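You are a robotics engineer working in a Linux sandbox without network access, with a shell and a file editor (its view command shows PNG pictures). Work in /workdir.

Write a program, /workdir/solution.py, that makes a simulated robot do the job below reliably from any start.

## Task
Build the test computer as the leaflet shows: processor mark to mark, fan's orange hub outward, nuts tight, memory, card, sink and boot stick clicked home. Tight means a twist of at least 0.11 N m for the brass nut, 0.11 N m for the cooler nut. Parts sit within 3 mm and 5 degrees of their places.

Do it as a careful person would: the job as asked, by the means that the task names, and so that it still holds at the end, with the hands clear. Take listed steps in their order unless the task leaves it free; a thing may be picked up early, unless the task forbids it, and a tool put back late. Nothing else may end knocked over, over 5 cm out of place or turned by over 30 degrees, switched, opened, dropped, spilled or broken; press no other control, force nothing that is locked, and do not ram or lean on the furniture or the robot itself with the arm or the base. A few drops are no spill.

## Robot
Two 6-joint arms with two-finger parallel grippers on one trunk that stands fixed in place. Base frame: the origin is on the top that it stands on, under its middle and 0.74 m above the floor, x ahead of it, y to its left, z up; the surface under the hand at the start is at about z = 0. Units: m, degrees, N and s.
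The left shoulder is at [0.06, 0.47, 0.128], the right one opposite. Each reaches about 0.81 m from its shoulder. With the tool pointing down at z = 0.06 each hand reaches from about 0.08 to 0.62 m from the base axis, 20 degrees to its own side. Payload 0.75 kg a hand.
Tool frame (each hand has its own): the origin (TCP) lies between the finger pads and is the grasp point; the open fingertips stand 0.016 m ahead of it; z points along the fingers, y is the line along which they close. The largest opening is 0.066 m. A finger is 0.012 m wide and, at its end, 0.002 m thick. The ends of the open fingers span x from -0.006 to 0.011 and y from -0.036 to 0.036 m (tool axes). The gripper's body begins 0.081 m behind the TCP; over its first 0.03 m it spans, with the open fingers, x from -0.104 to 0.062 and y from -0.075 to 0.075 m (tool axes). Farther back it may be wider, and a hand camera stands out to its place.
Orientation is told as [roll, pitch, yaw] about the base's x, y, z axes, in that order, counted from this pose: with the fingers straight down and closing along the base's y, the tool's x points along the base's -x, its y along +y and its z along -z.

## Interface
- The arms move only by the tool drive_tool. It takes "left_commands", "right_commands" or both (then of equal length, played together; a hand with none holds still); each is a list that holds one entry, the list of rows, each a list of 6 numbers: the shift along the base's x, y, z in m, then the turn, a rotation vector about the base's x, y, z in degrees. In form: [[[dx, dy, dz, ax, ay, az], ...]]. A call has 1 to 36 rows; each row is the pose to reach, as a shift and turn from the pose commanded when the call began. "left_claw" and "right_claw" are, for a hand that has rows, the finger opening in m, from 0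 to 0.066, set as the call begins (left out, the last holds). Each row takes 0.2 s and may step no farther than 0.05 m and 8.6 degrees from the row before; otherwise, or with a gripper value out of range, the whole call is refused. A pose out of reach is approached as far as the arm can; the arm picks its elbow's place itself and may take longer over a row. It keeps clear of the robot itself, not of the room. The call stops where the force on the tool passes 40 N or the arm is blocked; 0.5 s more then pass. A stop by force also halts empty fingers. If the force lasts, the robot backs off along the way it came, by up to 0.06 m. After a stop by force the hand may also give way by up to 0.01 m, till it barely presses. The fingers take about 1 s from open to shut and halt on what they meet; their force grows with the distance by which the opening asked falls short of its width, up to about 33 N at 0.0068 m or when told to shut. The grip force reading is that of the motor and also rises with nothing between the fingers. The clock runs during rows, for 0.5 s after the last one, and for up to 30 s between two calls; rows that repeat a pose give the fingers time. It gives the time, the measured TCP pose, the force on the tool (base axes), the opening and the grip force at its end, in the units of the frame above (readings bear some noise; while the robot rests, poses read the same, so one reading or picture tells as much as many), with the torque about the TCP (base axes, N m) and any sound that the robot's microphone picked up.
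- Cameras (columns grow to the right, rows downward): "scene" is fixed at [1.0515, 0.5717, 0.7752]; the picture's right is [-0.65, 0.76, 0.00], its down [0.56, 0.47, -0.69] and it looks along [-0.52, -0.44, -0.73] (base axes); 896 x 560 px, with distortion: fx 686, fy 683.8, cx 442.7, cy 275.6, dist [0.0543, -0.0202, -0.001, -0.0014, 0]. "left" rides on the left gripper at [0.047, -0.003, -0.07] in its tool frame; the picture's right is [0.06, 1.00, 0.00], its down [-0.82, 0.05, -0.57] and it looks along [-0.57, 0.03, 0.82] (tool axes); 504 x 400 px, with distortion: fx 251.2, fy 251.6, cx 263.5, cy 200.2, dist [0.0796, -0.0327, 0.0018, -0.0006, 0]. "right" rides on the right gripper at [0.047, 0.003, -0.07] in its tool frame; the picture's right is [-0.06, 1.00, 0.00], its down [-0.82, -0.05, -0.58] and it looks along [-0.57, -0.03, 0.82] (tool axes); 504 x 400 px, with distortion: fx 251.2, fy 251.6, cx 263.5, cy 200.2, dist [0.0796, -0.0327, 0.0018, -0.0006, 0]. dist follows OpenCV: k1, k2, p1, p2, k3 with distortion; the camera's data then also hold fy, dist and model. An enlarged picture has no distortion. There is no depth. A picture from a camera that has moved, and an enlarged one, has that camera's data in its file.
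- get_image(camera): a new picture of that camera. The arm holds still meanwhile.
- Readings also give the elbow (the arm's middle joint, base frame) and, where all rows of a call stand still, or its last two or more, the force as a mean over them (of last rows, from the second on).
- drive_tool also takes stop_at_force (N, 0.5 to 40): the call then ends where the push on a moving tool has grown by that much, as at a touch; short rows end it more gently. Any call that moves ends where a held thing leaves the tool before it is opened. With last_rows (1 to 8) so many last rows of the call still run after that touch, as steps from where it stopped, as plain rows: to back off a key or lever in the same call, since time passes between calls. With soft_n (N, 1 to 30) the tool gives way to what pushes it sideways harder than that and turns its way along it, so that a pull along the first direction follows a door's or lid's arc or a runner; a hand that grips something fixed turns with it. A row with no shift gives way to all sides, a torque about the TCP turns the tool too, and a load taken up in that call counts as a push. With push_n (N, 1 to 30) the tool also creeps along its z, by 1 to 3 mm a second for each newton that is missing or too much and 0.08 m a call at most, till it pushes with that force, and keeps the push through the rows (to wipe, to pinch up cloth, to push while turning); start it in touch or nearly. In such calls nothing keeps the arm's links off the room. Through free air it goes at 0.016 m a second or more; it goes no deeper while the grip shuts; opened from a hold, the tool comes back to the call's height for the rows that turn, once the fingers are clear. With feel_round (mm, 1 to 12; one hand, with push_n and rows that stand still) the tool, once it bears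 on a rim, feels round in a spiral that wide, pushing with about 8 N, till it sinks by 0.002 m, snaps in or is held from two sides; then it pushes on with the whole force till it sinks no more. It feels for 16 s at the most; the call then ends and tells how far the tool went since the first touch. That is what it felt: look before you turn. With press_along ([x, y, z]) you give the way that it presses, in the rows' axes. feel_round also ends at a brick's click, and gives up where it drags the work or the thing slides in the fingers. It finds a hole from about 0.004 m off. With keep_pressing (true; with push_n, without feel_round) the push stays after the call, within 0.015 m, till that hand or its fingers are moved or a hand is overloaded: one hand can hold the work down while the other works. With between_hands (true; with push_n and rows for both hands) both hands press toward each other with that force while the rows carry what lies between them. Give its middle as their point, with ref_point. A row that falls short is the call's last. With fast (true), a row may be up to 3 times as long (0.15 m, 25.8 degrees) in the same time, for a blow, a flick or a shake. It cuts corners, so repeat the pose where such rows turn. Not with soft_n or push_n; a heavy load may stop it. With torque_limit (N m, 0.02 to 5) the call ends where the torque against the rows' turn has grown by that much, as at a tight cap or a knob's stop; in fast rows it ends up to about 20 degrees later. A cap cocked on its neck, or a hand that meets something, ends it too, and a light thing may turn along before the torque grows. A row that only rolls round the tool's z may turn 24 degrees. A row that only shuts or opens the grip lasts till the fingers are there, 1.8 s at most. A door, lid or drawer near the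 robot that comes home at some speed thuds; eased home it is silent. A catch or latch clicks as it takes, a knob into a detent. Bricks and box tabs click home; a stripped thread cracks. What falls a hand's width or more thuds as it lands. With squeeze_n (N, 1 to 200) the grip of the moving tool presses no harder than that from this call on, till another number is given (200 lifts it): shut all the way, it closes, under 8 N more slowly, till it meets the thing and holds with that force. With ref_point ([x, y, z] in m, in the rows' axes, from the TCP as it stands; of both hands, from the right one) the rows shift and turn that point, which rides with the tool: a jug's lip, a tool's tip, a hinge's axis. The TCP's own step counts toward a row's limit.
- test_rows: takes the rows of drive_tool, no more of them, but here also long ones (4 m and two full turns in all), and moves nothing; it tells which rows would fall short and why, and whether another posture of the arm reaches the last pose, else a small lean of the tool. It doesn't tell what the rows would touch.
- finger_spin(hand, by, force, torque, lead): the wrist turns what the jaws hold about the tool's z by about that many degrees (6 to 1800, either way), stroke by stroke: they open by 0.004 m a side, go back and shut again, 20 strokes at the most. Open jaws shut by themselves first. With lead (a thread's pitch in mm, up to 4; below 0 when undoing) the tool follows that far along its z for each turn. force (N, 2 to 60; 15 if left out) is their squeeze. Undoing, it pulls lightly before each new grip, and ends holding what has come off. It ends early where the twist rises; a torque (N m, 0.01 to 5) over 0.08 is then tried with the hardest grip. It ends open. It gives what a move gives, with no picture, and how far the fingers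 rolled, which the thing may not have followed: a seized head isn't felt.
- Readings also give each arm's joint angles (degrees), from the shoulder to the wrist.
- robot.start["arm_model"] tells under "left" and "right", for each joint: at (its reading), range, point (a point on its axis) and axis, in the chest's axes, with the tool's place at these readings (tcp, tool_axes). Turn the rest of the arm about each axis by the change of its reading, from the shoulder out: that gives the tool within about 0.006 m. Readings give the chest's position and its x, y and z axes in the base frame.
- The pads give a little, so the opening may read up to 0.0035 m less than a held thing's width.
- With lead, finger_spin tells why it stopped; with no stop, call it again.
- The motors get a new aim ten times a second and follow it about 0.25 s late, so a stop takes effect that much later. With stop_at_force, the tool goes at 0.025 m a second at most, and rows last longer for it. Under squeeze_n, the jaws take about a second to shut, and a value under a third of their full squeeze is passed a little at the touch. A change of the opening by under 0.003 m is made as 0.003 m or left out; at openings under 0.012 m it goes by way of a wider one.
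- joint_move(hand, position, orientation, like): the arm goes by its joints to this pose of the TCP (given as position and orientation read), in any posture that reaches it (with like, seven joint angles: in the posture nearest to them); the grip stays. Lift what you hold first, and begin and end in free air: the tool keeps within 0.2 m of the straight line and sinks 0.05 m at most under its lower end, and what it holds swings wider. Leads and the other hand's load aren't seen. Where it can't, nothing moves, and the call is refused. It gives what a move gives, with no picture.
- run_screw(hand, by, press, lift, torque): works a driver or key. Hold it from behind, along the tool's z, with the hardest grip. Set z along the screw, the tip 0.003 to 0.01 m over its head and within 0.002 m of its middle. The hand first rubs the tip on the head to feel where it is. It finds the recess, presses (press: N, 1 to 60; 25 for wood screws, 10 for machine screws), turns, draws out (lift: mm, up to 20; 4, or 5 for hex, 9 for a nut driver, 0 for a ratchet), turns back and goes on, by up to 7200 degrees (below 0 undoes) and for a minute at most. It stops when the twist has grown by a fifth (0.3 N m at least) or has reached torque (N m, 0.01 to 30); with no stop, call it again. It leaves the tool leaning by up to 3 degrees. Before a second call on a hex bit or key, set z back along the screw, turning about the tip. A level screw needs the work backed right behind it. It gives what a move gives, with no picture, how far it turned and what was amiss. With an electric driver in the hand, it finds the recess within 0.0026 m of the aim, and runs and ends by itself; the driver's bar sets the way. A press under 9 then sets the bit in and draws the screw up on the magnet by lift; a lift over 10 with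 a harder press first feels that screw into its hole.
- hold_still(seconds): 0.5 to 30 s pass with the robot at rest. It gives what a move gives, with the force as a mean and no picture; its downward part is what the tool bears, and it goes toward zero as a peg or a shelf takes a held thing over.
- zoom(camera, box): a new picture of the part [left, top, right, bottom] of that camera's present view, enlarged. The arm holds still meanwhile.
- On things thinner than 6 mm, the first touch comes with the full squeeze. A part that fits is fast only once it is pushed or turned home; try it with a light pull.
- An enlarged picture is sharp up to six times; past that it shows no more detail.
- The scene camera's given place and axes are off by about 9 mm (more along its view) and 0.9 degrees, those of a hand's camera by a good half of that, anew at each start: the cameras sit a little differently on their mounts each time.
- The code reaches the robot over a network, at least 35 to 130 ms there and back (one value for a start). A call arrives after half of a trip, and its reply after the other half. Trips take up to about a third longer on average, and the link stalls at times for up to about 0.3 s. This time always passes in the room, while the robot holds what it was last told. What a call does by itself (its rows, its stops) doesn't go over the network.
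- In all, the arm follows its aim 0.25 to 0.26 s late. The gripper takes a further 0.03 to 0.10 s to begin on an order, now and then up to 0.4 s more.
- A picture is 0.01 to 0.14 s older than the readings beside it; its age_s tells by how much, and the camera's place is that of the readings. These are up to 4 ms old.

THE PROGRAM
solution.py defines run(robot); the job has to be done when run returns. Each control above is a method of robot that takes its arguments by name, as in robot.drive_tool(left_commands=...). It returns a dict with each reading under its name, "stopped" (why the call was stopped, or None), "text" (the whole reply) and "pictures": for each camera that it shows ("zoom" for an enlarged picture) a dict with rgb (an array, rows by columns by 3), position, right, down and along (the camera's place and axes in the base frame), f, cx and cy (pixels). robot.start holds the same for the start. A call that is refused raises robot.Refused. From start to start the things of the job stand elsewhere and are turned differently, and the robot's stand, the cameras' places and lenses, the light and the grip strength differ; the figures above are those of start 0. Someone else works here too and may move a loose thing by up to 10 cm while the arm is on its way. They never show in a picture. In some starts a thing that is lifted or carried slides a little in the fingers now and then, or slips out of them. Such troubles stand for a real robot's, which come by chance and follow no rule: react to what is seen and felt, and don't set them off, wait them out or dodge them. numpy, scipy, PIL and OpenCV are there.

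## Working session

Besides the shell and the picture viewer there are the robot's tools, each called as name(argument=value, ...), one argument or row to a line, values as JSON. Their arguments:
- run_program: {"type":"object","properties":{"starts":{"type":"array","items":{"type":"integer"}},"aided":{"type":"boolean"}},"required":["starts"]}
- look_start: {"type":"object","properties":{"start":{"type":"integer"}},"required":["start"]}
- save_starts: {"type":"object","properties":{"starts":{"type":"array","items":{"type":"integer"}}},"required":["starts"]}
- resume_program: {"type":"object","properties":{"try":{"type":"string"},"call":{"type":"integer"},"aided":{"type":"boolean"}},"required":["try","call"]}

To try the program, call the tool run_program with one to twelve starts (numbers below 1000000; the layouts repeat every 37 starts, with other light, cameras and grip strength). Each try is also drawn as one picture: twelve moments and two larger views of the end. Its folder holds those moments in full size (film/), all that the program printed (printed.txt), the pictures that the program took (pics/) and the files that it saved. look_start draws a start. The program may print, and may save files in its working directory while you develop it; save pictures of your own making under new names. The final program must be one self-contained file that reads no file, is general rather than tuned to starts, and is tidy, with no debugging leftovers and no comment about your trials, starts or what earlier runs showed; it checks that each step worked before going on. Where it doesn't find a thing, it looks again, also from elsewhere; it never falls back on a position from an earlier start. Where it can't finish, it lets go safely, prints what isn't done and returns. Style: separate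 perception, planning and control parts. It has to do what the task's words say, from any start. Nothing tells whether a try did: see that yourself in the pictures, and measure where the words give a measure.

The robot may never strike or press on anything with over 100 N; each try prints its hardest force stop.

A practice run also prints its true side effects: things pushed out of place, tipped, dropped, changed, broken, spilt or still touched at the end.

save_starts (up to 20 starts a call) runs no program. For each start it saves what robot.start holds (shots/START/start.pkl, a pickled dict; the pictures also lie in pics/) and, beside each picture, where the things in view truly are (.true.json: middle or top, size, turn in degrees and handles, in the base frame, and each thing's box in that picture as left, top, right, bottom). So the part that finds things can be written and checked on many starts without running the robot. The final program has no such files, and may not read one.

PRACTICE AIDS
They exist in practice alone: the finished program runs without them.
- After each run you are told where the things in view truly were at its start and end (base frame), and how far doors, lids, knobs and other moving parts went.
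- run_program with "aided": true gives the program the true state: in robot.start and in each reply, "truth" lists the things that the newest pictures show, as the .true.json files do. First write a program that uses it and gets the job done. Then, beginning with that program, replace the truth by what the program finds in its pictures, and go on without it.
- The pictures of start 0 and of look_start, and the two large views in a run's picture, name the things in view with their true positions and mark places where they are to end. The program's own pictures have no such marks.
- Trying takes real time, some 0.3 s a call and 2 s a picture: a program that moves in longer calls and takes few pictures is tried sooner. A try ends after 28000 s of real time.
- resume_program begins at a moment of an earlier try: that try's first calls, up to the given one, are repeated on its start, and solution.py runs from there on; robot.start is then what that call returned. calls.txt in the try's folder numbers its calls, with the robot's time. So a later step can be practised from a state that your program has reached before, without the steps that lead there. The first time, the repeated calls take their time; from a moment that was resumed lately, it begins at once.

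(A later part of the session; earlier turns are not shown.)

```bash
cd /workdir; cat src/h_control.py src/f_eyes.py
```

```text
# ======================================================================================
# Control: moving the soft, sticky joints to where they are wanted
# ======================================================================================

SAG = np.radians([0, -0.115, -0.115, -0.8, -0.7, 0])
DEAD_BAND = np.radians([0.28, 0.33, 0.52, 0.15, 0.13, 0.3])
DEAD_BAND_PER_LOAD = np.radians([0, 0.035, 0, 0, 0, 0])
STIFFNESS = np.array([100, 310, 350, 70, 80, 14])
ROW_SCATTER = spread(1.0, 0.12)
JOINT_SCATTER = np.radians([0.04, 0.04, 0.06, 0.1, 0.1, 0.1])
JOINT_SETS = np.array(list(product((False, True), repeat=6)))[1:]
MOST_ROWS, LONGEST_ROW, WIDEST_TURN = 36, 0.049, 8.4 * DEG
EVEN = np.array([1, 1, 1, 0.03, 0.03, 0.03])


class Dropped(Trouble):
    """The fingers have lost what they held."""


class Hand:
    """Drives one arm. It aims each joint past its goal by the joint's sag and friction, which it learns as it goes."""

    def __init__(self, robot, world, arm):
        self.robot, self.world, self.arm, self.name = robot, world, arm, arm.name
        self.learnt = np.zeros((6, 2))
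        self.unsure = np.tile(np.diag(np.radians([0.15, 0.1]) ** 2), (6, 1, 1))
        self.reply, self.heard, self.free_twist = robot.start, "", 0.08
        self.load, self.held_width, self.pushing = 0.0, None, False
        self._lose_track()

    @property
    def tool(self):
        return self.arm.tool.pose

    @property
    def force(self):
        return self.world.stand.pose[:3, :3] @ self.reply[self.name + "_force"]

    @property
    def twist(self):
        """The torque on the tool about the vertical."""
        return self.reply[self.name + "_torque"][2]

    @property
    def heard_click(self):
        return "snap" in self.heard or "click" in self.heard

    def lead(self, joints, heading):
        """How far the motors must aim past the joints to keep them there, or to move them on in the heading."""
        now = posture(joints)
        weight = now.gravity()
        band = DEAD_BAND + DEAD_BAND_PER_LOAD * np.abs(weight) + self.learnt[:, 1]
        return SAG * weight + self.load * now.jacobian(now.tool[:3, 3])[2] / STIFFNESS + self.learnt[:, 0] + heading * band

    def _learn(self, aim, heading, drift, scatter):
        self.unsure += np.diag([drift, 0.015 * DEG]) ** 2
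        miss = aim - self.arm.joints - self.lead(self.arm.joints, heading)
        for joint in np.flatnonzero((heading != 0) & (np.abs(miss) < 0.9 * DEG)):
            row = np.array([1, heading[joint]])
            cross = self.unsure[joint] @ row
            gain = cross / (row @ cross + scatter[joint] ** 2)
            self.learnt[joint] += gain * miss[joint]
            self.unsure[joint] -= np.outer(gain, cross)

    def _row_scatter(self):
        now = posture(self.arm.joints)
        back = np.linalg.pinv(now.jacobian(now.tool[:3, 3]))
        return np.sqrt(np.diag(back @ ROW_SCATTER @ back.T))

    def _pose_for(self, aim):
        return self.arm.nominal @ posture(aim).tool

    def _at_ease(self):
        """The commanded pose under which the arm stays where it is and presses on nothing."""
        return self._pose_for(self.arm.joints + self.lead(self.arm.joints, 0))

    def _lose_track(self):
        """After a call that moved the commanded pose by itself, guess it from the readings."""
        self.command, self.exact = self._at_ease(), False

    def _call(self, name, **arguments):
        self.reply = getattr(self.robot, name)(**arguments)
        self.heard += "".join(text for text in self.reply["text"].splitlines() if text.startswith("heard"))
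        for arm in self.world.arms.values():
            arm.read(self.reply)
        done = not self.reply["stopped"] and "out of reach" not in self.reply["text"]
        if not done:
            self._lose_track()
        if self.held_width is not None:
            if self.arm.opening < self.held_width - max(1.2 * MM, 0.3 * self.held_width):
                self.load, self.held_width = 0.0, None
                raise Dropped(f"it slipped out of the {self.name} hand")
            if "left the tool" in self.reply["text"]:
                self.shut()
                raise Trouble(f"it came loose in the {self.name} hand")
        return done

    def _jump(self, command):
        """Set the commanded pose outright, which is more exact than rows. Tells whether the robot took the order."""
        angles = Rotation.from_matrix(command[:3, :3] @ DOWN).as_euler("xyz", degrees=True)
        before = self.command, self.exact
        self.command, self.exact = command, True
        try:
            self._call("joint_move", hand=self.name, position=command[:3, 3].tolist(), orientation=angles.tolist(),
                       like=list(self.reply[self.name + "_joint angles"]))
        except self.robot.Refused as refusal:
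            note("REFUSED", str(refusal))
            self.command, self.exact = before
            return False
        return True

    def play(self, commands, claw=None, **options):
        """Run through commanded poses, a row for each. Tells whether all of them were run."""
        rows = [self.command]
        for command in commands:
            start = rows[-1]
            move, turn = difference(start, command)
            count = int(max(np.linalg.norm(move) / LONGEST_ROW, np.linalg.norm(turn) / WIDEST_TURN)) + 1
            rows += [between(start, command, (index + 1) / count) for index in range(count)]
        if claw is not None:
            overrun = MM if 0 < claw < self.arm.opening - 3 * MM else 0
            options[self.name + "_claw"] = float(np.clip(claw + overrun, 0, WIDEST))
        for first in range(1, len(rows), MOST_ROWS):
            batch = rows[first:first + MOST_ROWS]
            steps = [np.r_[move, turn / DEG].tolist() for move, turn in (difference(self.command, row) for row in batch)]
            self.command = batch[-1]
            if not self._call("drive_tool", **{self.name + "_commands": [steps]}, **options):
                return False
        return True

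    def follow(self, waypoints, claw=None, longest=44 * MM, shortest=8 * MM, free=True, before=0, after=0):
        """Go along a path in joint space that begins where the arm is, with some still rows before and after."""
        expected, commands, self.pushing = self.arm.joints, [self._at_ease()] * before, False
        for joints in paced([self.arm.joints] + list(waypoints), longest, shortest)[0]:
            heading = np.sign(joints - expected) * (np.abs(joints - expected) > 0.06 * DEG)
            expected = np.where(heading != 0, joints, expected)
            aim = expected + self.lead(expected, heading)
            commands.append(self._pose_for(aim))
        done = self.play(commands + commands[-1:] * after, claw)
        if done and free and self.exact:
            self._learn(aim, heading, 0.1 * DEG, self._row_scatter())
        return done

    def slide(self, target, claw=None, **options):
        """Move the tool along a straight line."""
        return self.follow(line(self.arm, self.tool, target), claw, **options)

    def get_clear(self, opening, room=8 * MM):
        """Draw back until the hand has some room round it, also with its fingers at another opening."""
        waypoints = way_out(self.world, self.arm, max(opening, self.arm.opening), room)
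        if waypoints:
            self.follow(waypoints)

    def travel(self, target, claw=None):
        """Bring the tool to a pose by a free way. The fingers move only where they have room for it."""
        if claw is not None and abs(claw - self.arm.opening) < 1.5 * MM:
            claw = None
        if claw is not None:
            router = Router(self.world, self.arm, max(self.arm.opening, claw))
            if min(router.room(self.arm.joints), router.room(self.arm.joints_for(target)[0])) < 8 * MM:
                self.get_clear(claw)
                self.play([self.command], claw)
                claw = None
        for _ in range(3):
            router = Router(self.world, self.arm, max(self.arm.opening, claw or 0))
            waypoints, shortfall = router.way(self.arm.joints, self.arm.joints_for(target)[0])
            if shortfall > router.MARGIN:
                raise Trouble(f"no free way for the {self.name} arm")
            note("travel", self.name, len(waypoints), shortfall / MM) if shortfall > 0 else None
            done = self.follow(waypoints[1:], claw)
            if not self.exact:
                self._jump(self._at_ease())
            if done or np.linalg.norm(self.miss(target) * EVEN) < 8 * MM:
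                return
        raise Trouble(f"the {self.name} arm is blocked")

    def miss(self, target, focus=None):
        """The shift at focus and the turn that are left to the target."""
        focus = self.tool[:3, 3] if focus is None else focus
        change = target @ inverse(self.tool)
        return np.r_[carry(change, focus) - focus, rotvec(change)]

    def nudge(self, target, focus=None, weights=EVEN, push=None, wary=False):
        """A short step toward the target with as few joints as will do, since each joint that moves adds scatter.
        With push, a force at focus, the motors lean on as far as it takes to exert it there.
        A wary step may land on something, so nothing is learnt from it if it ends too high."""
        focus = self.tool[:3, 3] if focus is None else focus
        effect = self.arm.linkage.effect(focus)
        weighted, wanted = effect * weights[:, None], self.miss(target, focus) * weights
        whole = self.arm.joints_for(target)[0] - self.arm.joints
        if 0.5 * DEG < np.abs(whole).max() < 25 * DEG and np.linalg.norm(wanted) > 4 * MM:
            wanted = weighted @ whole
        columns = weighted[None] * JOINT_SETS[:, None]
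        steps = np.linalg.solve(columns.transpose(0, 2, 1) @ columns + 0.004 ** 2 * np.eye(6),
                                (wanted @ columns)[..., None])[..., 0]
        costs = ((steps @ weighted.T - wanted) ** 2).sum(axis=1) + JOINT_SETS @ ((weighted * JOINT_SCATTER) ** 2).sum(axis=0)
        step = steps[(costs + 0.01 ** 2 * (steps ** 2).sum(axis=1)).argmin()]
        strain = np.zeros(6) if push is None else effect[:3].T @ push / STIFFNESS
        aim = self.arm.joints + step + strain + self.lead(self.arm.joints + step, np.sign(step))
        self.pushing = push is not None
        exact = self._jump(self._pose_for(aim))
        if not exact:
            self.play([self._pose_for(aim)])
        if self.exact and push is None and not (wary and self.miss(target, focus)[2] < -2 * MM):
            self._learn(aim, np.sign(step), 0.02 * DEG, JOINT_SCATTER if exact else self._row_scatter())

    def settle(self, target, tolerance, focus=None, weights=EVEN, tries=5, wary=False):
        """Nudge until the readings show the tool near enough to the target; tells the miss that is left."""
        for attempt in range(tries + 1):
            left = np.linalg.norm(self.miss(target, focus) * weights)
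            if left < tolerance * (1 + 0.15 * attempt) or attempt == tries:
                return left
            self.nudge(target, focus, weights, wary=wary)

    def haul(self, target, tries=24):
        """Drag what the fingers hold over the table in short steps, pulling harder whenever it sticks."""
        pull = 6.0
        for _ in range(tries):
            miss, before = self.miss(target)[:3] * [1, 1, 0], self.tool[:3, 3]
            if np.linalg.norm(miss) < 4 * MM or pull > 30:
                return
            step = unit(miss) * min(np.linalg.norm(miss), 8 * MM)
            self.nudge(shift(step - miss) @ target, push=unit(miss) * pull)
            share = (self.tool[:3, 3] - before) @ step / (step @ step)
            pull += 2 * (share < 0.3) - 1.5 * (share > 1.2)
            note("haul", pull, self.miss(target)[:3] / MM, self.force)

    def ease(self):
        """Stop pushing, so that the hand doesn't lunge once it is free."""
        if self.pushing and not self._jump(self._at_ease()):
            self.play([self._at_ease()])
        self.pushing = False

    def shut(self):
        """Close the fingers and tell how far apart they stay."""
        self.ease()
        self.play([self._at_ease()], 0)
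        return self.arm.opening

    def open(self, opening):
        self.pushing |= self.load > 0.5
        self.load, self.held_width = 0.0, None
        self.ease()
        self.play([self._at_ease()], opening)
# ======================================================================================
# Perception: taking pictures and finding the things in them
# ======================================================================================

JOSTLED = spread((0.5, 0.5, 0.05), (0.02, 0.02, 0.2))
SHOVED = spread((45, 45, 0.05), (0.02, 0.02, 8))
ASTRAY = spread((3, 3, 2), (4, 4, 6))
TUMBLED = spread((4, 4, 4), (9, 9, 10))
TILTS = np.array([0 * X] + [rot(Z * turn * DEG) @ X * tilt * DEG for tilt in (8, 18, 30, 45) for turn in range(0, 360, 45)])
BENCH_LOW, BENCH_HIGH = np.array([-0.33, -0.56]), np.array([0.22, 0.56])


class Eyes:
    """Takes pictures and lets them correct the estimate."""

    def __init__(self, robot, world):
        self.robot, self.world, self.estimate = robot, world, world.estimate
        self.plain = {name: View(picture) for name, picture in robot.start["pictures"].items()}

    def view(self, name, points=None, closest=6.0):
        """A picture from the scene camera or a hand's, enlarged on some points if they are given."""
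        camera = self.world.scene if name == "scene" else self.world.arms[name].camera
        plain = self.plain[name]
        size, middle = plain.size, plain.size / 2
        if points is not None:
            plain.pose = camera.pose
            pixels = plain.project(points)[0]
            size = plain.size * np.clip(1.1 * (np.ptp(pixels, axis=0) / plain.size).max(), 1 / closest, 1)
            middle = np.clip((pixels.min(axis=0) + pixels.max(axis=0)) / 2, size / 2, plain.size - size / 2)
        box = np.round(np.r_[middle - size / 2, middle + size / 2]).astype(int).tolist()
        return View(self.robot.zoom(camera=name, box=box)["pictures"]["zoom"], camera)

    def close_up(self, name, shape, places, margin=0.025):
        corners = np.concatenate([carry(place, shape.corners) for place in places])
        return self.view(name, np.concatenate([corners + margin * way for way in (X, -X, Y, -Y)]))

    def occluders(self, view, things):
        bodies = self.world.bodies(things) + [(PLINTH, arm.shoulder.pose) for arm in self.world.arms.values()]
        for arm in self.world.arms.values():
            own = view.camera is arm.camera
            bodies += hand_bodies(arm.tool.pose, arm.opening)[:4] if own else arm.bodies()
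        return bodies

    def match(self, view, root, things, effort=1):
        view.pose = view.camera.pose
        trace = tracer(view, [thing.body for thing in things], self.occluders(view, things))
        points = trace(at(), 8, 100).points
        centre = points.mean(axis=0) if len(points) else root.pose[:3, 3]
        return fit(view, trace, centre, self.estimate.doubt(root, view.camera, centre), effort)

    def measure(self, view, root, things=None, slack=None, effort=1, least=0.45):
        """Fit things that hang together with root, which may have moved by slack. Tells whether they were seen."""
        things = self.world.family(root) if things is None else things
        if slack is not None:
            self.estimate.loosen(root, slack)
        found = self.match(view, root, things, effort)
        seen = found.count >= 25 and found.support >= least and found.surprise < 7
        note("measure", view, root, things, found, seen)
        if seen:
            self.estimate.update(root, view.camera, found)
        elif slack is not None:
            self.estimate.loosen(root, -slack)
        view.pose = view.camera.pose
        return seen

    def measure_fingers(self, view, arm, effort=1):
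        """Learn where the camera sits on the hand from the fingers in its picture."""
        view.pose, centre = arm.camera.pose, arm.tool.pose[:3, 3]
        found = fit(view, finger_tracer(view, arm.tool.pose, arm.opening), centre,
                    self.estimate.doubt(arm.tool, arm.camera, centre), effort)
        note("fingers", view, arm.tool, [], found, found.support > 0.6)
        if found.support > 0.6:
            found.information /= 4
            self.estimate.update(arm.tool, arm.camera, found)
        return found.support > 0.6

    def fixtures(self, without=()):
        """The trays and what stands untouched in their holders."""
        world = self.world
        return [world.table] + [thing for thing in world.things[2:]
                                if thing.known and thing.parent is world.table and thing not in without and not thing.moved]

    def bearings(self, view, base, part):
        """Fit what is round a part's place on a base. Tells whether that was seen."""
        world = self.world
        if base is world.table:
            return self.measure(view, base, self.fixtures([part]))
        on_frame = [thing for thing in world.family(world.frame) if thing is not part]
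        on_board = [thing for thing in on_frame if world.board in thing.lineage()]
        seen = bool(on_board) and self.measure(view, world.board, on_board)
        if base is world.frame:
            self.estimate.loosen(world.board, JOSTLED * bool(on_board))
            seen |= self.measure(view, base, [thing for thing in on_frame if thing not in on_board])
        return seen

    def inspect(self, camera, part, base, slack=None, places=(), effort=1, least=0.45):
        """One picture of a part, of other places for it and of what is round them. Tells what of it was seen."""
        view = self.close_up(camera, part.shape, (part.pose, *places), 0.025 if effort < 5 else 0.06)
        placed = base is not None and self.bearings(view, base, part)
        return placed, self.measure(view, part, slack=slack, effort=effort, least=least)

    def find_frame(self):
        """Find the frame anew in the scene camera's view, even if it has been moved."""
        frame = self.world.frame
        view = self.close_up("scene", frame.shape, [frame.pose], 0.06)
        return any(self.measure(view, frame, slack=slack, effort=effort, least=0.5) for slack, effort in ((16 * JOSTLED, 3), (SHOVED, 12)))

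    def confirm(self, camera, part, slack=World.RESTING):
        """Whether a part that no hand holds is seen about where it is thought to be."""
        self.estimate.loosen(self.world.frame, JOSTLED)
        return self.inspect(camera, part, part.parent, slack)[1] or self.inspect(camera, part, part.parent, ASTRAY, effort=3)[1]

    def guesses(self, clues, part, near, reach, fallen):
        """Poses that a view suggests for a part within reach of a point. Fallen parts may lie any way."""
        kind, spacing = part.kind, np.clip(part.kind.size / 3.5, 3.5 * MM, 12 * MM)
        spots = np.array(list(product(*map(np.arange, BENCH_LOW, BENCH_HIGH, [spacing] * 2))))
        spots = spots[np.linalg.norm(spots - near[:2], axis=1) < reach]
        attitudes = [axes for axes in kind.attitudes if fallen or not kind.stands or axes[2, 2] > 0.99]
        relief = Relief(self.world.bodies([part]), BENCH_LOW, BENCH_HIGH)
        found = likely_places(clues, relief, part.shape, attitudes, TILTS if fallen else TILTS[:1], spots, 10 if fallen else 6)
        doubt = spread(np.array([0.7, 0.7, 0]) * spacing / MM + Z * (2.5 if fallen else 1), (8, 8, 10) if fallen else (1, 1, 10))
        return found + [place for place in part.haunts if np.linalg.norm(place[:2, 3] - near[:2]) < reach + kind.size], doubt

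    def spot(self, camera, view, parts, near, reach, fallen=False, ruled_out=()):
        """Look in a view for parts whose places aren't known, but not at points that have been ruled out."""
        clues = parts and Clues(view, self.occluders(view, []))
        for part in parts:
            last = part.pose
            guesses, doubt = self.guesses(clues, part, near, reach, fallen)
            guesses = [place for place in guesses if all(
                np.linalg.norm(carry(place, part.kind.middle) - point) > 0.012 for point in ruled_out)]
            if self.pick_out(camera, clues, part, guesses, doubt):
                part.known, part.moved = True, part.moved or np.abs(part.pose - last)[:3, 3].max() > 3 * MM
                clues.explain(part.body)
            else:
                part.local = last

    def sight_of(self, camera, part):
        """A picture of where a part seems to lie, with the camera's place put right by the things round it."""
        view = self.close_up(camera, part.shape, [part.pose], 0.045)
        self.measure(view, self.world.table, self.fixtures([part]))
        self.measure(view, self.world.frame, slack=JOSTLED)
        return Clues(view, self.occluders(view, [part]))

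    def locate(self, part, sights):
        """Settle from several pictures how a part lies. Tells whether they bear it out."""
        def merit(place, _, fits):
            weights = np.sqrt([found.count for found in fits]) + 1e-6
            colours = [sight.score(part.shape, place[:3, :3], place[None, :3, 3])[0] for sight in sights]
            return (np.average([found.support for found in fits], weights=weights), np.average(colours, weights=weights),
                    sum(found.count >= 25 and found.support > 0.42 for found in fits))

        guesses = [part.pose]
        for sight in sights[:2]:
            guesses += self.guesses(sight, part, part.middle, 0.015 + 0.3 * part.kind.size, True)[0]
        guesses = [place for index, place in enumerate(guesses) if not any(np.allclose(place, other) for other in guesses[:index])]
        results = [fit_in_all(sights, part.shape, place, TUMBLED) for place in guesses]
        merits = [merit(*result) for result in results]
        best = np.argmax([support + 0.12 * colours for support, colours, _ in merits])
        (place, doubt, _), (support, colours, witnesses) = results[best], merits[best]
        note("locate", part.name, len(guesses), best, support, colours, witnesses, dd(at(), place))
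        self.estimate.attach(part, self.world.table, place, restated(doubt + spread(0.7, 0.5), place[:3, :3].T, part.kind.middle))
        return support > 0.46 and colours > 0.2 and witnesses >= 2

    def pick_out(self, camera, clues, part, guesses, doubt):
        """Fit a part at each guessed pose, and try the best fits in a picture of their own."""
        def put(place, share):
            self.estimate.attach(part, self.world.table, place, restated(doubt * share, place[:3, :3].T, part.kind.middle))

        fits, rivals = [], {other.shape for other in self.world.parts if other.kind.size == part.kind.size}
        for guess in guesses:
            put(guess, 1)
            found = self.match(clues.view, part, [part], 2)
            place = found.change @ guess
            colours = {shape: clues.score(shape, place[:3, :3], place[None, :3, 3])[0] for shape in rivals}
            note("guess", part.name, np.round(place[:3, 3] / MM), found.support, found.count, colours[part.shape], max(colours.values())) if found.support > 0.45 else None
            coloured = max(colours, key=colours.get) is part.shape and colours[part.shape] > (0.5 if found.count < 150 else -1)
            if found.count >= 10 and found.support > 0.52 and coloured:
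                fits.append((found.support + 0.1 * colours[part.shape], place))
        for _, place in sorted(fits, key=lambda entry: -entry[0])[:3]:
            put(place, 0.2)
            if self.measure(self.close_up(camera, part.shape, [place], 0.015), part, [part], effort=2, least=0.52):
                return True
        return False

    def tell_apart(self, camera, part):
        """Turn a part into that one of its look-alike poses whose colours suit a picture. Tells whether the picture settles it."""
        view = self.close_up(camera, part.shape, [part.pose], 0.03)
        self.measure(view, part, slack=World.RESTING)
        scores, count = Clues(view, self.occluders(view, [part])).contest(part.shape, [part.pose @ turn for turn in part.kind.twins])
        second, best = np.sort(scores)[-2:]
        note("twins", part.name, camera, scores, count)
        settled = count > 25 and best - second > 0.6 * count / len(scores) * 2
        if settled and scores.argmax():
            self.estimate.attach(part, part.parent, part.local @ part.kind.twins[scores.argmax()], 4 * World.RESTING)
        return settled
```

```bash
cd /workdir; sed -n 1,345p src/g_planning.py
```

```text
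# ======================================================================================
# Planning: which hand takes a part how, and by which way the arm goes
# ======================================================================================

USABLE_STRETCH = 0.597
TAKING, LEAVING = 3 * MM, 2.5 * MM
BOARD_SPOTS = ((-54, 25, 0), (-54, -5, 0), (-54, 55, 0), (-54, 80, 0), (60, 12, 0), (-10, -66, 0), (-15, 60, 0))
PEDESTALS = ((5, 101.8, 31), (-12, 101.8, 31), (22, 101.8, 31))
PULLS = np.array([[-30, -21, 0], [-31, 17, 0]]) * MM
PLATE_SPOTS = ((-25, 125, 12), (-70, 135, 12), (-20, 105, 12))


class Trouble(Exception):
    """A step didn't work out."""


class NoRoute(Trouble):
    """No grasp brings a part from where it is to its seat."""


def posture_cost(arm, tools):
    """How awkward tool poses are for an arm; infinite where it can't take them."""
    joints, stretch = arm.joints_for(tools)
    cost = 0.09 / np.maximum(FULL_STRETCH + 0.005 - stretch, 0.001) + 0.5 * (joints[..., 3] / (90 * DEG)) ** 2
    cost += (np.maximum(38 * DEG - joints[..., 4], 0) / (12 * DEG)) ** 2 + 0.3 * (joints[..., 5] / (150 * DEG)) ** 4
    return np.where((stretch < USABLE_STRETCH) & ((joints > JOINT_LOW) & (joints < JOINT_HIGH)).all(axis=-1), cost, np.inf)


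def lean_cost(tools):
    """Hands and cameras that look straight down work best."""
    sight = 0.82 * tools[..., 2, 2] - 0.57 * tools[..., 2, 0]
    lean, slant = (np.arccos(np.clip(-cosine, -1, 1)) for cosine in (tools[..., 2, 2], sight))
    return (lean / (30 * DEG)) ** 2 + 0.5 * (slant / (60 * DEG)) ** 2


def closeness_cost(bodies, obstacles, least, ample):
    free = gap(skin(bodies), obstacles, ample)
    if free < max(0.5 * least - 1.2 * MM, -0.2 * MM):
        return np.inf
    return 2 * ((ample - free) / (ample - least)) ** 2 + 2 * max(least - free, 0) / MM


def hand_cost(tool, opening, obstacles):
    """How cramped a hand is among obstacles; infinite where it touches one."""
    bodies = hand_bodies(tool, opening)
    cost = closeness_cost(bodies[2:], obstacles, 2 * MM, 12 * MM)
    return cost if cost == np.inf else cost + 0.5 * closeness_cost(bodies[:2], obstacles, 0.3 * MM, 2.5 * MM)


def link_cost(arm, tool, obstacles):
    """How close an arm's links come to the obstacles other than the first, which is the table."""
    return closeness_cost(list(zip(LINKS, arm.links_at(arm.joints_for(tool)[0]))), obstacles[1:], 10 * MM, 30 * MM)


@dataclass
class Stance:
    """An arm with a grasp on a part that stands at a place."""
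    arm: Arm
    grasp: np.ndarray
    width: float
    place: np.ndarray
    cost: float

    @property
    def tool(self):
        return self.place @ self.grasp


def roomy_opening(world, part, stance, tools=None):
    """A comfortable opening for fingers in a stance, or as near to it as the things round them allow."""
    obstacles = world.bodies([part]) + [(part.shape, stance.place)]
    for margin in np.array([7, 5.5, 4]) * MM:
        opening = opened(stance.width, margin + 2.5 * MM)
        hands = [body for tool in ([stance.tool] if tools is None else tools)
                 for height in (0, 0.012) for body in hand_bodies(raised(height)(tool), opening)]
        if gap(skin(hands), obstacles, MM) > 0.15 * MM:
            return opened(stance.width, margin)
    return opened(stance.width, TAKING)


def pivot_cost(kind, places, tools):
    """How hard a part's weight tries to swing it about the line between the pads."""
    lever = places[..., :3, :3] @ kind.middle + places[..., :3, 3] - tools[..., :3, :3] @ PAD - tools[..., :3, 3]
    return (kind.weight * (np.cross(lever, Z) * tools[..., :3, 1]).sum(axis=-1) / 0.03) ** 2


class Access:
    """What each of some grasps costs one arm, at the best of some places of the part and through moves from there."""

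    def __init__(self, arm, kind, grasps, places, moves, obstacles, margin):
        self.arm, self.kind, self.grasps, self.places = arm, kind, grasps, np.array(places)
        self.obstacles, self.margin, self.known = obstacles, margin, {}
        self.tools = np.array([[move(place) @ grasps.tools for move in moves] for place in places])
        self.rough = posture_cost(arm, self.tools).max(axis=1) + lean_cost(self.tools[:, 0])
        self.rough += pivot_cost(kind, self.places[:, None], self.tools[:, 0]) + grasps.costs / 2

    @property
    def least(self):
        return self.rough.min(axis=0)

    def only(self, place):
        result = copy(self)
        result.places, result.tools, result.rough = (each[[place]] for each in (self.places, self.tools, self.rough))
        return result

    def crowding(self, place, index):
        tools = self.tools[place, :, index]
        key = fingerprint(tools[0])
            opening = opened(self.grasps.widths[index], self.margin)
            cost = 0.0 if self.grasps.free(index, self.kind.shape) else np.inf
            for tool in tools:
                cost = cost if cost == np.inf else max(cost, hand_cost(tool, opening, self.obstacles))
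            if cost < np.inf:
                shut = hand_bodies(tools[0], self.grasps.widths[index])[:2]
                cost = max(cost, 0.5 * closeness_cost(shut, self.obstacles, 0.3 * MM, 2.5 * MM))
                cost += link_cost(self.arm, tools[0], self.obstacles)
            self.known[key] = cost

    def stance(self, index):
        best, cost = 0, np.inf
        for place in np.argsort(self.rough[:, index]):
            if self.rough[place, index] >= cost:
                break
            total = self.rough[place, index] + self.crowding(place, index)
            if total < cost:
                best, cost = place, total
        return Stance(self.arm, self.grasps.tools[index], self.grasps.widths[index], self.places[best], cost)


class Anyhow:
    """Stands in for an Access where an arm only holds a part for a while, so that its grasp has to suit no place."""

    def __init__(self, arm, kind, obstacles):
        self.arm, self.kind, self.grasps, self.obstacles = arm, kind, kind.grasps, obstacles
        self.least = kind.grasps.costs / 2

    def stance(self, index):
        cost = self.least[index] if self.grasps.free(index, self.kind.shape) else np.inf
        return Stance(self.arm, self.grasps.tools[index], self.grasps.widths[index], None, cost)


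@dataclass
class Route:
    """A part's way to its seat: stances for taking and leaving it in turn. Hands may meet in the air."""
    stances: list
    extra: float = 0.0
    in_air: bool = False

    @property
    def cost(self):
        return sum(stance.cost for stance in self.stances) + self.extra


NO_ROUTE = Route([], 60.0)


def cheaper(*routes):
    return min(routes, key=lambda route: route.cost)


def direct_route(take, leave, best):
    """One grasp that serves at both ends, if that beats the best route so far."""
    first = take.least
    bounds = first + leave.least
    for index in np.argsort(bounds):
        if bounds[index] >= best.cost * (0.92 if best.stances else 1):
            break
        end = leave.stance(index)
        if end.cost + first[index] < best.cost:
            best = cheaper(best, Route([take.stance(index), end]))
    return best


def set_down_route(take, drop, lift, leave, best, extra=3.0):
    """The part is set down at one of the places that drop and lift share, and taken anew."""
    second = (lift.rough + leave.least).min(axis=1)
    bounds = (take.least + drop.rough).min(axis=1) + second + extra
    for place in np.argsort(bounds)[:30]:
        if bounds[place] >= 0.85 * best.cost:
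            break
        there = direct_route(take, drop.only(place), Route([], best.cost - second[place] - extra))
        if there.stances:
            onward = direct_route(lift.only(place), leave, Route([], best.cost - there.cost - extra))
            if onward.stances:
                best = Route(there.stances + onward.stances, extra)
    return best


def backed(tool, distance):
    return tool @ shift(-Z * distance)


def clash_cost(shape, giving, taking):
    """How close two hands come to each other as one takes a part over and the other draws back."""
    cost = 0.0
    for backs in ((0, 0), (0, 0.018), (0.018, 0), (0, 0.04), (0.04, 0)):
        first, second = (hand_bodies(backed(stance.grasp, back), opened(stance.width, margin))
                         for stance, back, margin in zip((giving, taking), backs, (LEAVING, TAKING)))
        if gap(skin(first + second, 2), [(shape, at())], MM) < MM:
            return np.inf
        cost = max(cost, closeness_cost(first[2:], second, 7 * MM, 20 * MM) + closeness_cost(first[:2], second, 3 * MM, 10 * MM))
        if cost == np.inf:
            break
    return cost


def meeting(world, kind, giving, taking, obstacles):
    """Stances of the two hands at the best place in the air for passing a part."""
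    across = unit(giving.grasp[:3, 2] - taking.grasp[:3, 2])
    middle = (giving.grasp[:3, 3] + taking.grasp[:3, 3]) / 2
    ahead = -Y * giving.arm.side
    lined = Rotation.align_vectors([ahead], [across])[0].as_matrix()
    turns = [rot(Z * yaw * DEG) @ rot(X * tip * DEG) @ rot(ahead * roll * DEG) @ lined
             for yaw, tip, roll in product((-20, 0, 20), (-25, 0, 25), range(0, 360, 20))]
    spots = list(product((0.34, 0.42), (-0.08, 0, 0.08), (0.23, 0.29)))
    places = world.stand.pose @ np.array([shift(spot) @ pose(turn) @ shift(-middle) for spot in spots for turn in turns])
    costs = np.zeros((2, len(places)))
    for cost, stance in zip(costs, (giving, taking)):
        tools = places @ stance.grasp
        cost += np.maximum(posture_cost(stance.arm, tools), posture_cost(stance.arm, backed(tools, 0.05)))
        cost += 0.05 * lean_cost(tools) + pivot_cost(kind, places, tools)
    for index in np.argsort(costs.sum(axis=0))[:25]:
        if costs[:, index].sum() == np.inf:
            break
        pair = [Stance(stance.arm, stance.grasp, stance.width, places[index], cost)
                for stance, cost in zip((giving, taking), costs[:, index])]
        left, right = (stance.arm.bodies(stance.arm.joints_for(stance.tool)[0]) for stance in pair)
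        moving = skin(left + right + [(kind.shape, places[index])], 3)
        if min(gap(moving, obstacles, 0.03), gap(skin(left[-2:], 2), right, 0.03), gap(skin(right[-2:], 2), left, 0.03)) >= 0.03:
            return pair
    return None


def air_route(world, take, leave, best, extra=3.0):
    """The part passes from one hand to the other in the air."""
    def apart(point):
        ends = [access.grasps.tools[:, :3] @ np.r_[point, 1] for access in (take, leave)]
        return np.linalg.norm(ends[0][:, None] - ends[1][None], axis=2)

    palms = apart(-0.1 * Z)
    crossed = np.abs(take.grasps.tools[:, :3, 1] @ leave.grasps.tools[:, :3, 1].T) < 0.2
    crossed &= take.grasps.tools[:, :3, 2] @ leave.grasps.tools[:, :3, 2].T < -0.5
    extras = extra + (np.maximum(0.16 - palms, 0) / 0.03) ** 2
    extras = np.where((palms > 0.1) & (crossed | (apart(PAD) > 0.009)), extras, np.inf)
    least, stances, effort = (take.least, leave.least), ({}, {}), 0
    bounds = least[0][:, None] + least[1][None] + extras + 3
    while bounds.min() < best.cost - 0.5 and effort < (400 if best.stances else 1500):
        pair = np.unravel_index(bounds.argmin(), bounds.shape)
        fresh = [side for side in (0, 1) if pair[side] not in stances[side]]
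        if fresh:
            side, index = fresh[0], pair[fresh[0]]
            stances[side][index] = (take, leave)[side].stance(index)
            (bounds, bounds.T)[side][index] += stances[side][index].cost - least[side][index]
            effort += 0.2
            continue
        bounds[pair], giving, taking = np.inf, stances[0][pair[0]], stances[1][pair[1]]
        route = Route([giving, taking], extras[pair] + clash_cost(take.kind.shape, giving, taking), True)
        effort += 1
        if route.cost + 3 < best.cost - 0.5:
            meet = meeting(world, take.kind, giving, taking, leave.obstacles)
            effort += 15
            if meet:
                route.stances[1:1] = meet
                best = cheaper(best, route)
    return best


def relay_route(world, take, leave):
    """The other hand holds the part for a while, so that the first one can take it anew."""
    helper = Anyhow(world.other(take.arm), take.kind, leave.obstacles)
    for _ in range(4):
        onward = air_route(world, helper, leave, NO_ROUTE)
        if not onward.stances:
            break
        unlike = np.abs(helper.grasps.tools - onward.stances[0].grasp)
        chosen = copy(helper)
        chosen.least = np.where(unlike.max(axis=(1, 2)) == 0, helper.least, np.inf)
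        there = air_route(world, take, chosen, NO_ROUTE)
        if there.stances:
            return Route(there.stances + onward.stances[1:], there.extra + onward.extra, True)
        helper.least = np.where((unlike[:, :3, 3].max(axis=1) < 6 * MM) & (unlike.max(axis=(1, 2)) < 0.4), np.inf, helper.least)
    return NO_ROUTE


def stands_firm(relief, shape, place):
    """Whether a shape is borne on all sides of its middle, even if it is set down a little off."""
    foot = shape.skin[shape.skin[:, 2] < 0.3 * MM] @ place[:3, :3].T
    reaches = foot @ np.array([rot(Z * turn * DEG)[0] for turn in range(0, 360, 30)]).T
    borne = [relief.under(place[:3, 3] + foot + 3 * MM * slip) > place[2, 3] - MM for slip in (X, -X, Y, -Y)]
    return all(each.any() and reaches[each].max(axis=0).min() > 3.5 * MM for each in borne)


def parking_places(world, part, obstacles):
    """Free places on the board and on the frame's plate where a part may stand for a while; for the card, on its end."""
    if part.kind is CARD:
        on_end = pose(rot(X * 90 * DEG), -Z * part.shape.low[1]) @ shift(-part.kind.middle * [1, 0, 1])
        places = [at(x, y, TRAY_FLOOR, yaw) @ on_end for x, y, yaw in product((-20, 30, 80), (-260, -320, -380), range(0, 360, 30))]
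        return [place for place in places if gap(carry(place, part.shape.skin) + 9 * MM * Z, obstacles, 8 * MM) >= 8 * MM]
    bases = [world.frame.pose @ at(*spot) for spot in PLATE_SPOTS]
    if world.board.parent is world.frame:
        spots = BOARD_SPOTS + (PEDESTALS if part.shape.high[2] < 0.02 else ())
        spots += tuple(product((-45, -10, 55), (-66, -35, 20, 50, 68), [0])) if part.kind.screws else ()
        bases += [world.board.pose @ at(*spot) for spot in spots]
    if world.cooler.parent is world.board and part.kind.screws:
        bases.append(world.cooler.pose @ at(z=106.1))
    places = [base @ at(yaw=yaw) for base in bases for yaw in np.arange(0, 360 / len(part.kind.alike), 15)]
    points, relief = part.shape.skin[::len(part.shape.skin) // 500 + 1], Relief(obstacles, BENCH_LOW, BENCH_HIGH)
    return [place for place in places if gap(carry(place, points) + 2.5 * MM * Z, obstacles, 2.4 * MM) >= 2.4 * MM
            and stands_firm(relief, part.shape, place)]


def held_grasp(world, part):
    return Grasps(inverse(part.local)[None], np.array([world.holder(part).opening + MM]), np.zeros(1), {0: True})


def takings(world, part, grasps, obstacles):
    """Each arm's access to a part where it lies. The fingers may cant one that has play in its holder."""
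    cants = (0, -part.kind.play, part.kind.play) if part.kind.play and not part.moved else (0,)
    places = [part.pose @ turn_about(Y * cant * DEG, 3.5 * MM * Z) for cant in cants]
    takes = [Access(arm, part.kind, grasps, places, [raised(0), raised(0.03)], obstacles, TAKING) for arm in world.arms.values()]
    for take in takes:
        take.rough[1:] += 2
    return takes


def plan_route(world, part, seat):
    """The easiest way to bring a part from where it lies, or from the hand that has it, to its seat."""
    kind, obstacles, holder = part.kind, world.bodies(world.family(part)), world.holder(part)
    parking = cache(lambda: parking_places(world, part, obstacles) if kind.stands or kind is CARD else [])

    def leaving(arm, grasps):
        moves = [raised(kind.let_go * MM), raised((kind.mouth + 10) * MM)]
        return Access(arm, kind, grasps, [seat.pose @ turn for turn in kind.alike], moves, obstacles, LEAVING)

    def better(best, takes):
        for take in takes:
            best = direct_route(take, leaves[take.arm] if take.grasps is kind.grasps else leaving(take.arm, take.grasps), best)
        for take, leave in sorted(product(takes, leaves.values()), key=lambda pair: pair[0].least.min() + pair[1].least.min()):
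            least = take.least.min() + leave.least.min()
            if least + 7 < best.cost and parking():
                drop = Access(take.arm, kind, take.grasps, parking(), [raised(0)], obstacles, LEAVING)
                lift = Access(leave.arm, kind, leave.grasps, parking(), [raised(0)], obstacles, TAKING)
                best = set_down_route(take, drop, lift, leave, best)
```

```bash
cd /workdir; sed -n 346,668p src/g_planning.py
```

```text
            if take.arm is not leave.arm and least + 9 < best.cost:
                best = air_route(world, take, leave, best, 6.0 if kind.stands else 3.0)
        return best

    leaves = {arm: leaving(arm, kind.grasps) for arm in world.arms.values()}
    if holder:
        takes = [Access(holder, kind, held_grasp(world, part), [part.pose], [raised(0)], [], 0)]
        takes[0].rough[:] = 0
    else:
        takes = takings(world, part, kind.grasps, obstacles)
    best = better(NO_ROUTE, takes)
    lying = not holder and part.moved and best.cost > 25 and kind.lying_grasps(part.pose)
    if lying:
        takes = takings(world, part, lying, obstacles) + takes
        best = better(best, takes[:2])
    for take in takes:
        if not best.stances and take.least.min() + leaves[take.arm].least.min() < 30:
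            best = relay_route(world, take, leaves[take.arm])
    if not best.stances:
        raise NoRoute(f"no way to bring the {part.name} to its place")
    return best


def plan_stroke(world, nut, seat):
    """The best long clockwise stroke about a seated nut: the stance where it starts, and its angle."""
    step, count = 7.5, 48
    every, obstacles = nut.kind.grasps, world.bodies([nut])
    chosen = every.tools[:, 1, 1] > 0.999
    grasps = Grasps(every.tools[chosen], every.widths[chosen], every.costs[chosen])
    places = [seat.pose @ at(yaw=-step * index) for index in range(count)]
    runs = (np.arange(count)[:, None] + np.arange(25)) % count

    def best_run(costs, jumps):
        worst = np.maximum.accumulate(np.maximum(costs[runs[:, 1:]], costs[:, None]) + jumps[runs[:, :-1]], axis=1)
        scores = worst + 330 / (step * np.arange(1, 25))
        first, length = np.unravel_index(scores.argmin(), scores.shape)
        return scores.min(), first, step * (length + 1) * DEG

    options = []
    for arm in world.arms.values():
        access = Access(arm, nut.kind, grasps, places, [raised(0)], obstacles, LEAVING)
        joints = arm.joints_for(access.tools[:, 0])[0]
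        jumps = np.where(np.abs(np.roll(joints, -1, axis=0) - joints).max(axis=2) > 25 * DEG, np.inf, 0)
        options += [(best_run(access.rough[:, index], jumps[:, index])[0], access, index, jumps[:, index])
                    for index in range(len(grasps.tools))]
    best, angle = Stance(None, None, 0, None, np.inf), 0
    for bound, access, index, jumps in sorted(options, key=lambda option: option[0]):
        if bound >= best.cost:
            break
        costs = [cost + access.crowding(place, index) if cost < best.cost else np.inf
                 for place, cost in enumerate(access.rough[:, index])]
        score, first, length = best_run(np.array(costs), jumps)
        if score < best.cost:
            best, angle = Stance(access.arm, grasps.tools[index], grasps.widths[index], places[first], score), length
    if best.arm is None:
        raise Trouble(f"no room to turn the {nut.name}")
    return best, angle


def best_stance(accesses):
    best = Stance(None, None, 0, None, np.inf)
    for access in accesses:
        bounds = access.least
        for index in np.argsort(bounds):
            if bounds[index] >= best.cost:
                break
            best = min(best, access.stance(index), key=lambda stance: stance.cost)
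    if best.arm is None:
        raise Trouble("no room for the hand")
    return best


def stance_at(world, tools, width, place, moves, obstacles, margin):
    """The best of some tool poses, given relative to a place, for either arm."""
    grasps = Grasps(np.array(tools), np.full(len(tools), width), np.zeros(len(tools)), dict.fromkeys(range(len(tools)), True))
    weightless = replace(COIN, weight=0)
    return best_stance(Access(arm, weightless, grasps, [place], moves, obstacles, margin) for arm in world.arms.values())


def hand_axes(leans):
    """Orientations of a hand that closes along a level line."""
    return [rot(Z * yaw * DEG) @ rot(Y * lean * DEG) @ DOWN for yaw, lean in product(range(0, 360, 15), leans)]


def plan_press(world, part):
    """The stance in which the tips of the shut fingers touch the top of a seated part."""
    crown = np.r_[np.array(part.kind.crown) * MM, 0]
    crown[2] = part.shape.top_near(crown[:2])
    tools = [pose(axes, crown - (TIP @ axes.T)[(TIP @ axes[2]).argmin()]) for axes in hand_axes(np.arange(-45, 46, 10))]
    return stance_at(world, tools, 0, part.pose, [raised(-2 * MM), raised(0.02)], world.bodies([part]), 0)


def plan_drag(world):
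    """How to pull the frame a little nearer to the arms by a standoff: a stance and the move, or None."""
    x, y = carry(inverse(world.stand.pose), world.frame.pose[:3, 3])[:2]
    if x < 0.43:
        return None
    obstacles = world.bodies([world.frame]) + [(Shape(world.frame.shape.solids[1:3]), world.frame.pose)]
    for index in (0, 1) if y > 0.015 else (1, 0):
        standoff, move = np.array(STANDOFFS[index]) * MM, PULLS[index] * min((x - 0.41) / 0.033, 1)
        tools = [pose(axes, np.r_[standoff, 0.0205] - axes @ PAD) for axes in hand_axes(np.arange(-40, 41, 10))]
        with suppress(Trouble):
            return stance_at(world, tools, 8.5 * MM, world.frame.pose, [raised(0), partial(np.dot, shift(move))],
                             obstacles, 2 * TAKING), move
    return None


@dataclass
class Swing:
    """A way to turn a part that lies flat about one of its edges: the tool's poses, and the part's before and after."""
    arm: Arm
    tools: np.ndarray
    before: np.ndarray
    after: np.ndarray
    cost: float


def lies_flat(part):
    """Whether a part that is too broad for the fingers lies on its broad side."""
    extent = part.shape.high - part.shape.low
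    return np.median(extent) > WIDEST and abs(part.pose[2, extent.argmin()]) > 0.8 and part.kind in (FAN, CARD, DRIVE)


def best_swing(world, part, swings, opening):
    """Of some swings, the one that is easiest for its arm and leaves the hand the most room."""
    obstacles, best = world.bodies([part]), None
    for swing in swings:
        smooth = np.abs(np.diff(swing.arm.joints_for(swing.tools)[0], axis=0)).max() < 30 * DEG
        swing.cost += posture_cost(swing.arm, swing.tools).max() if smooth else np.inf
    for swing in sorted(swings, key=lambda swing: swing.cost):
        if swing.cost >= (best.cost if best else 60):
            break
        swing.cost += max(hand_cost(tool, opening, obstacles) + link_cost(swing.arm, tool, obstacles) for tool in swing.tools[::3])
        swing.cost += hand_cost(swing.tools[0], opening, [part.body])
        best = swing if swing.cost < (best.cost if best else 60) else best
    if best is None:
        raise Trouble(f"no room to raise the {part.name}")
    return best


def plan_rearing(world, card):
    """Lift the card by the tab of its bracket until it stands on its far end. At first the pads slip round on the tab."""
    place, swings = card.pose, []
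    spin, angles = unit(np.cross(place[:3, 1], Z)), np.linspace(0, np.arccos(place[2, 1]), 13)
    hinge = min(carry(place, np.array([[0, -80, 58], [30, -80, 58]]) * MM), key=lambda corner: corner[2])
    places = [turn_about(spin * angle, hinge) @ place for angle in angles]
    for arm, (grasp, _), slip in product(world.arms.values(), CARD_TAB.tools(-X * np.sign(place[2, 0])), (35, 50, 65)):
        tools = [turn_about(-spin * min(angle, slip * DEG), carry(each @ grasp, PAD)) @ each @ grasp
                 for angle, each in zip(angles, places)]
        swings.append(Swing(arm, np.array(tools), place, places[-1], slip / 20 + max(lean_cost(np.array(tools))) / 2))
    return best_swing(world, card, swings, NARROWEST)


def plan_tipping(world, part):
    """Push a slab's narrow face forward and up with the shut fingertips until the slab stands on the opposite one."""
    place, half, swings = part.pose, (part.shape.high - part.shape.low) / 2, []
    thin, loose = half.argmin(), world.bodies([part, world.table])
    up, relief = place[:3, thin] * np.sign(place[2, thin]), Relief(world.bodies([part]), BENCH_LOW, BENCH_HIGH)
    for axis, sign in product({0, 1, 2} - {thin}, (1, -1)):
        ahead = sign * place[:3, axis]
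        hinge, touch = part.middle + ahead * half[axis] - up * half[thin], part.middle - ahead * half[axis] + 0.35 * up * half[thin]
        level, angles = unit(ahead * [1, 1, 0]), np.linspace(0, np.arccos(-ahead[2]), 16)
        moves = [shift(level * 8 * MM * min(angle / (25 * DEG), 1)) @ turn_about(np.cross(up, ahead) * angle, hinge) for angle in angles]
        tips = [touch - 6 * MM * level] + [carry(move, touch + 2 * MM * ahead) for move in moves]
        after = moves[-1] @ place
        foot = carry(after, part.shape.skin)
        ground = relief.under(foot[foot[:, 2] < foot[:, 2].min() + 2 * MM] + 4 * MM * np.array([[level], [-level]]))
        cost = 40 * half[axis] + 6 * (np.ptp(ground) > 2 * MM) + 3 * angles[-1]
        cost += 20 * any(gap(carry(move @ place, part.shape.skin), loose, 4 * MM) < 4 * MM for move in moves[5::5])
        for arm, lean, roll in product(world.arms.values(), (25, 35, 45, 55), range(0, 360, 90)):
            along = rot(np.cross(level, Z) * lean * DEG) @ -Z
            across = rot(along * roll * DEG) @ np.cross(level, Z)
            axes = np.c_[np.cross(across, along), across, along]
            tools = [pose(axes, tip - axes @ TIP[(TIP @ axes.T @ level).argmax()] if roll % 180 == 0 else tip - axes @ TIP.mean(axis=0))
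                     for tip in tips]
            swings.append(Swing(arm, np.array(tools), place, after, cost + abs(lean - 45) / 10 + 2 * (roll % 180 == 0)))
    return best_swing(world, part, swings, 0)


def plan_pick(world, part):
    """A stance for taking a part up at all."""
    obstacles = world.bodies([part])
    return best_stance(take for grasps in (part.kind.grasps, part.kind.lying_grasps(part.pose)) if grasps
                       for take in takings(world, part, grasps, obstacles))


def plan_aside(world, part):
    """A stance for leaving a held part in its holder, or else on a free spot of the table, as upright as may be."""
    arm, obstacles = world.holder(part), world.bodies(world.family(part))
    choices = [[part.holder]] if part.holder is not None else []
    for _, attitudes in groupby(part.kind.attitudes, lambda axes: round(axes[2, 2])):
        places = [at(x, y * arm.side, yaw=yaw) @ pose(axes, -Z * (part.shape.corners @ axes[2]).min())
                  for axes in attitudes for x, y, yaw in product((-230, -180, -60, 40), (170, 300, 400, 500), (0, 120, 240))]
        choices.append([place for place in places
                        if gap(carry(place, part.shape.skin[::4]) + 9 * MM * Z, obstacles, 8 * MM) >= 8 * MM])
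    for places in filter(None, choices):
        stance = Access(arm, part.kind, held_grasp(world, part), places, [raised(0), raised(0.03)], obstacles, LEAVING).stance(0)
        if stance.cost < 30:
            return stance
    raise Trouble(f"no place to put the {part.name} down")


def raised(height):
    return lambda place: shift(Z * height) @ place


def line(arm, start, end, step=15 * MM):
    """Joint angles along a straight line of the tool, without its start."""
    move, turn = difference(start, end)
    count = int(max(np.linalg.norm(move) / step, np.linalg.norm(turn) / (5 * DEG))) + 1
    tools = np.array([between(start, end, (index + 1) / count) for index in range(count)])
    return list(np.clip(arm.joints_for(tools)[0], JOINT_LOW - 4 * DEG, JOINT_HIGH + 4 * DEG))


def stride(start, end):
    """A length for the way between two sets of joint angles, in which turns of the tool count too."""
    move, turn = difference(posture(start).tool, posture(end).tool)
    return max(np.linalg.norm(move), 0.32 * np.linalg.norm(turn), 0.2 * np.abs(end - start).max())


def paced(waypoints, longest, shortest):
    """Points along a path in joint space, closer together near its ends, with their distance from the nearer end."""
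    fine = [waypoints[0]]
    for start, end in zip(waypoints, waypoints[1:]):
        count = int(np.abs(end - start).max() / (8 * DEG)) + 1
        fine += [start + (end - start) * (index + 1) / count for index in range(count)]
    marks = np.cumsum([0] + [stride(start, end) + 1e-9 for start, end in zip(fine, fine[1:])])
    spots = [0.0]
    while spots[-1] < marks[-1]:
        spots.append(spots[-1] + min(longest, shortest + 0.6 * spots[-1], shortest + 0.4 * (marks[-1] - spots[-1])))
    spots = np.array(spots[1:]) * marks[-1] / spots[-1]
    return np.array([np.interp(spots, marks, column) for column in np.transpose(fine)]).T, np.minimum(spots, marks[-1] - spots)


class Router:
    """Finds a way for one arm and its load past the things and the other arm."""
    MARGIN = 14 * MM

    def __init__(self, world, arm, opening):
        load = world.family(arm.tool)
        self.arm = arm
        self.obstacles = world.bodies(load) + world.other(arm).bodies()
        carried = [(thing.shape, inverse(arm.tool.pose) @ thing.pose) for thing in load]
        self.points = np.concatenate([skin(hand_bodies(at(), opening), 3)] + [
            carry(place, shape.skin[::len(shape.skin) // 700 + 1]) for shape, place in carried])

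    def room(self, joints):
        *links, tool = self.arm.links_at(joints)
        return min(gap(carry(tool, self.points), self.obstacles, self.MARGIN),
                   gap(skin(zip(LINKS, links), 4), self.obstacles[1:], self.MARGIN))

    def shortfall(self, waypoints, least, enough):
        """By how much the path comes too close to something; near its ends it may be as close as they are."""
        worst = 0.0
        for joints, distance in zip(*paced(waypoints, 22 * MM, 8 * MM)):
            worst = max(worst, min(self.MARGIN - MM, least - 1.5 * MM + 0.08 * distance) - self.room(joints))
            if worst > enough:
                break
        return worst

    def ways(self, start, end):
        arm = self.arm
        first, last = arm.links_at(start)[2], arm.links_at(end)[2]
        yield [start, end]
        for height in (0.09, 0.14, 0.19, 0.25, 0.32, 0.39):
            up, over = (shift(Z * max(height - tool[2, 3], 0)) @ tool for tool in (first, last))
            rise, fall = line(arm, first, up, 0.03), line(arm, over, last, 0.03)[:-1] + [end]
            top = line(arm, over, over)
            yield [start] + rise + top + fall
            if height > 0.2:
                middle = np.r_[(start[0] + end[0]) / 2, arm.joints_for(rest_pose(arm, 0.45, height))[0][1:]]
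                yield [start] + rise + [middle] + top + fall

    def way(self, start, end):
        """The first of some ever higher ways that is free, or else the least cramped, and its shortfall."""
        least = min(self.room(start), self.room(end))
        best, worst = None, np.inf
        for waypoints in self.ways(start, end):
            shortfall = self.shortfall(waypoints, least, worst if worst < np.inf else 0.02)
            if shortfall < worst:
                best, worst = waypoints, shortfall
            if worst == 0:
                break
        return best, worst


def way_out(world, arm, opening, room):
    """A short straight move to where the hand has some room at an opening. Empty if none is needed, or none is found."""
    now, then = Router(world, arm, arm.opening), Router(world, arm, opening)
    tool, least = arm.tool.pose, min(now.room(arm.joints) - 1.5 * MM, room)
    if then.room(arm.joints) >= room:
        return []
    ways = (Z, unit(Z - tool[:3, 2]), unit(Z + 0.8 * unit(arm.shoulder.pose[:3, 3] - tool[:3, 3])))
    for distance, way in product((0.02, 0.04, 0.07, 0.11, 0.16), ways):
        waypoints = line(arm, tool, shift(way * distance) @ tool)
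        if then.room(waypoints[-1]) >= room and min(map(now.room, waypoints)) >= least:
            return waypoints
    return []


def rest_pose(arm, reach=0.22, height=0.27):
    """The hand in front of its shoulder, out of the other's way and out of the scene camera's sight lines."""
    return arm.shoulder.pose @ pose(rot(Y * -12 * DEG) @ DOWN, [reach, 0.03 * arm.side, height - SHOULDER[2]])


def lookout(world, arm, point, distance, bearing=None):
    """A tool pose from which the arm's camera sees a point past the fingers, if need be from a given side; or None."""
    sight = unit(arm.camera.local[:3, :3] @ [0, -0.33, 1])
    tools, costs = [], []
    for heading, slant, roll in product(np.arange(-180, 180, 30), (0, 20, 40), np.arange(-180, 180, 30)):
        along = rot(Z * heading * DEG) @ rot(Y * -slant * DEG) @ -Z
        turn = np.cross(sight, along)
        axes = rot(along * roll * DEG) @ rot(unit(turn) * np.arccos(sight @ along))
        tools.append(pose(axes, point - distance * along - axes @ arm.camera.local[:3, 3]))
        costs.append((slant / 40) ** 2 if bearing is None else 12 * np.sum((along - bearing) ** 2))
    tools = np.array(tools)
    costs = np.array(costs) + posture_cost(arm, tools) + 0.3 * lean_cost(tools)
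    costs += np.abs(arm.joints_for(tools)[0] - arm.joints).max(axis=1) / (120 * DEG)
    router = Router(world, arm, WIDEST)
    for index in np.argsort(costs)[:40]:
        if costs[index] < np.inf and router.room(arm.joints_for(tools[index])[0]) >= router.MARGIN:
            return tools[index]
    return None
```

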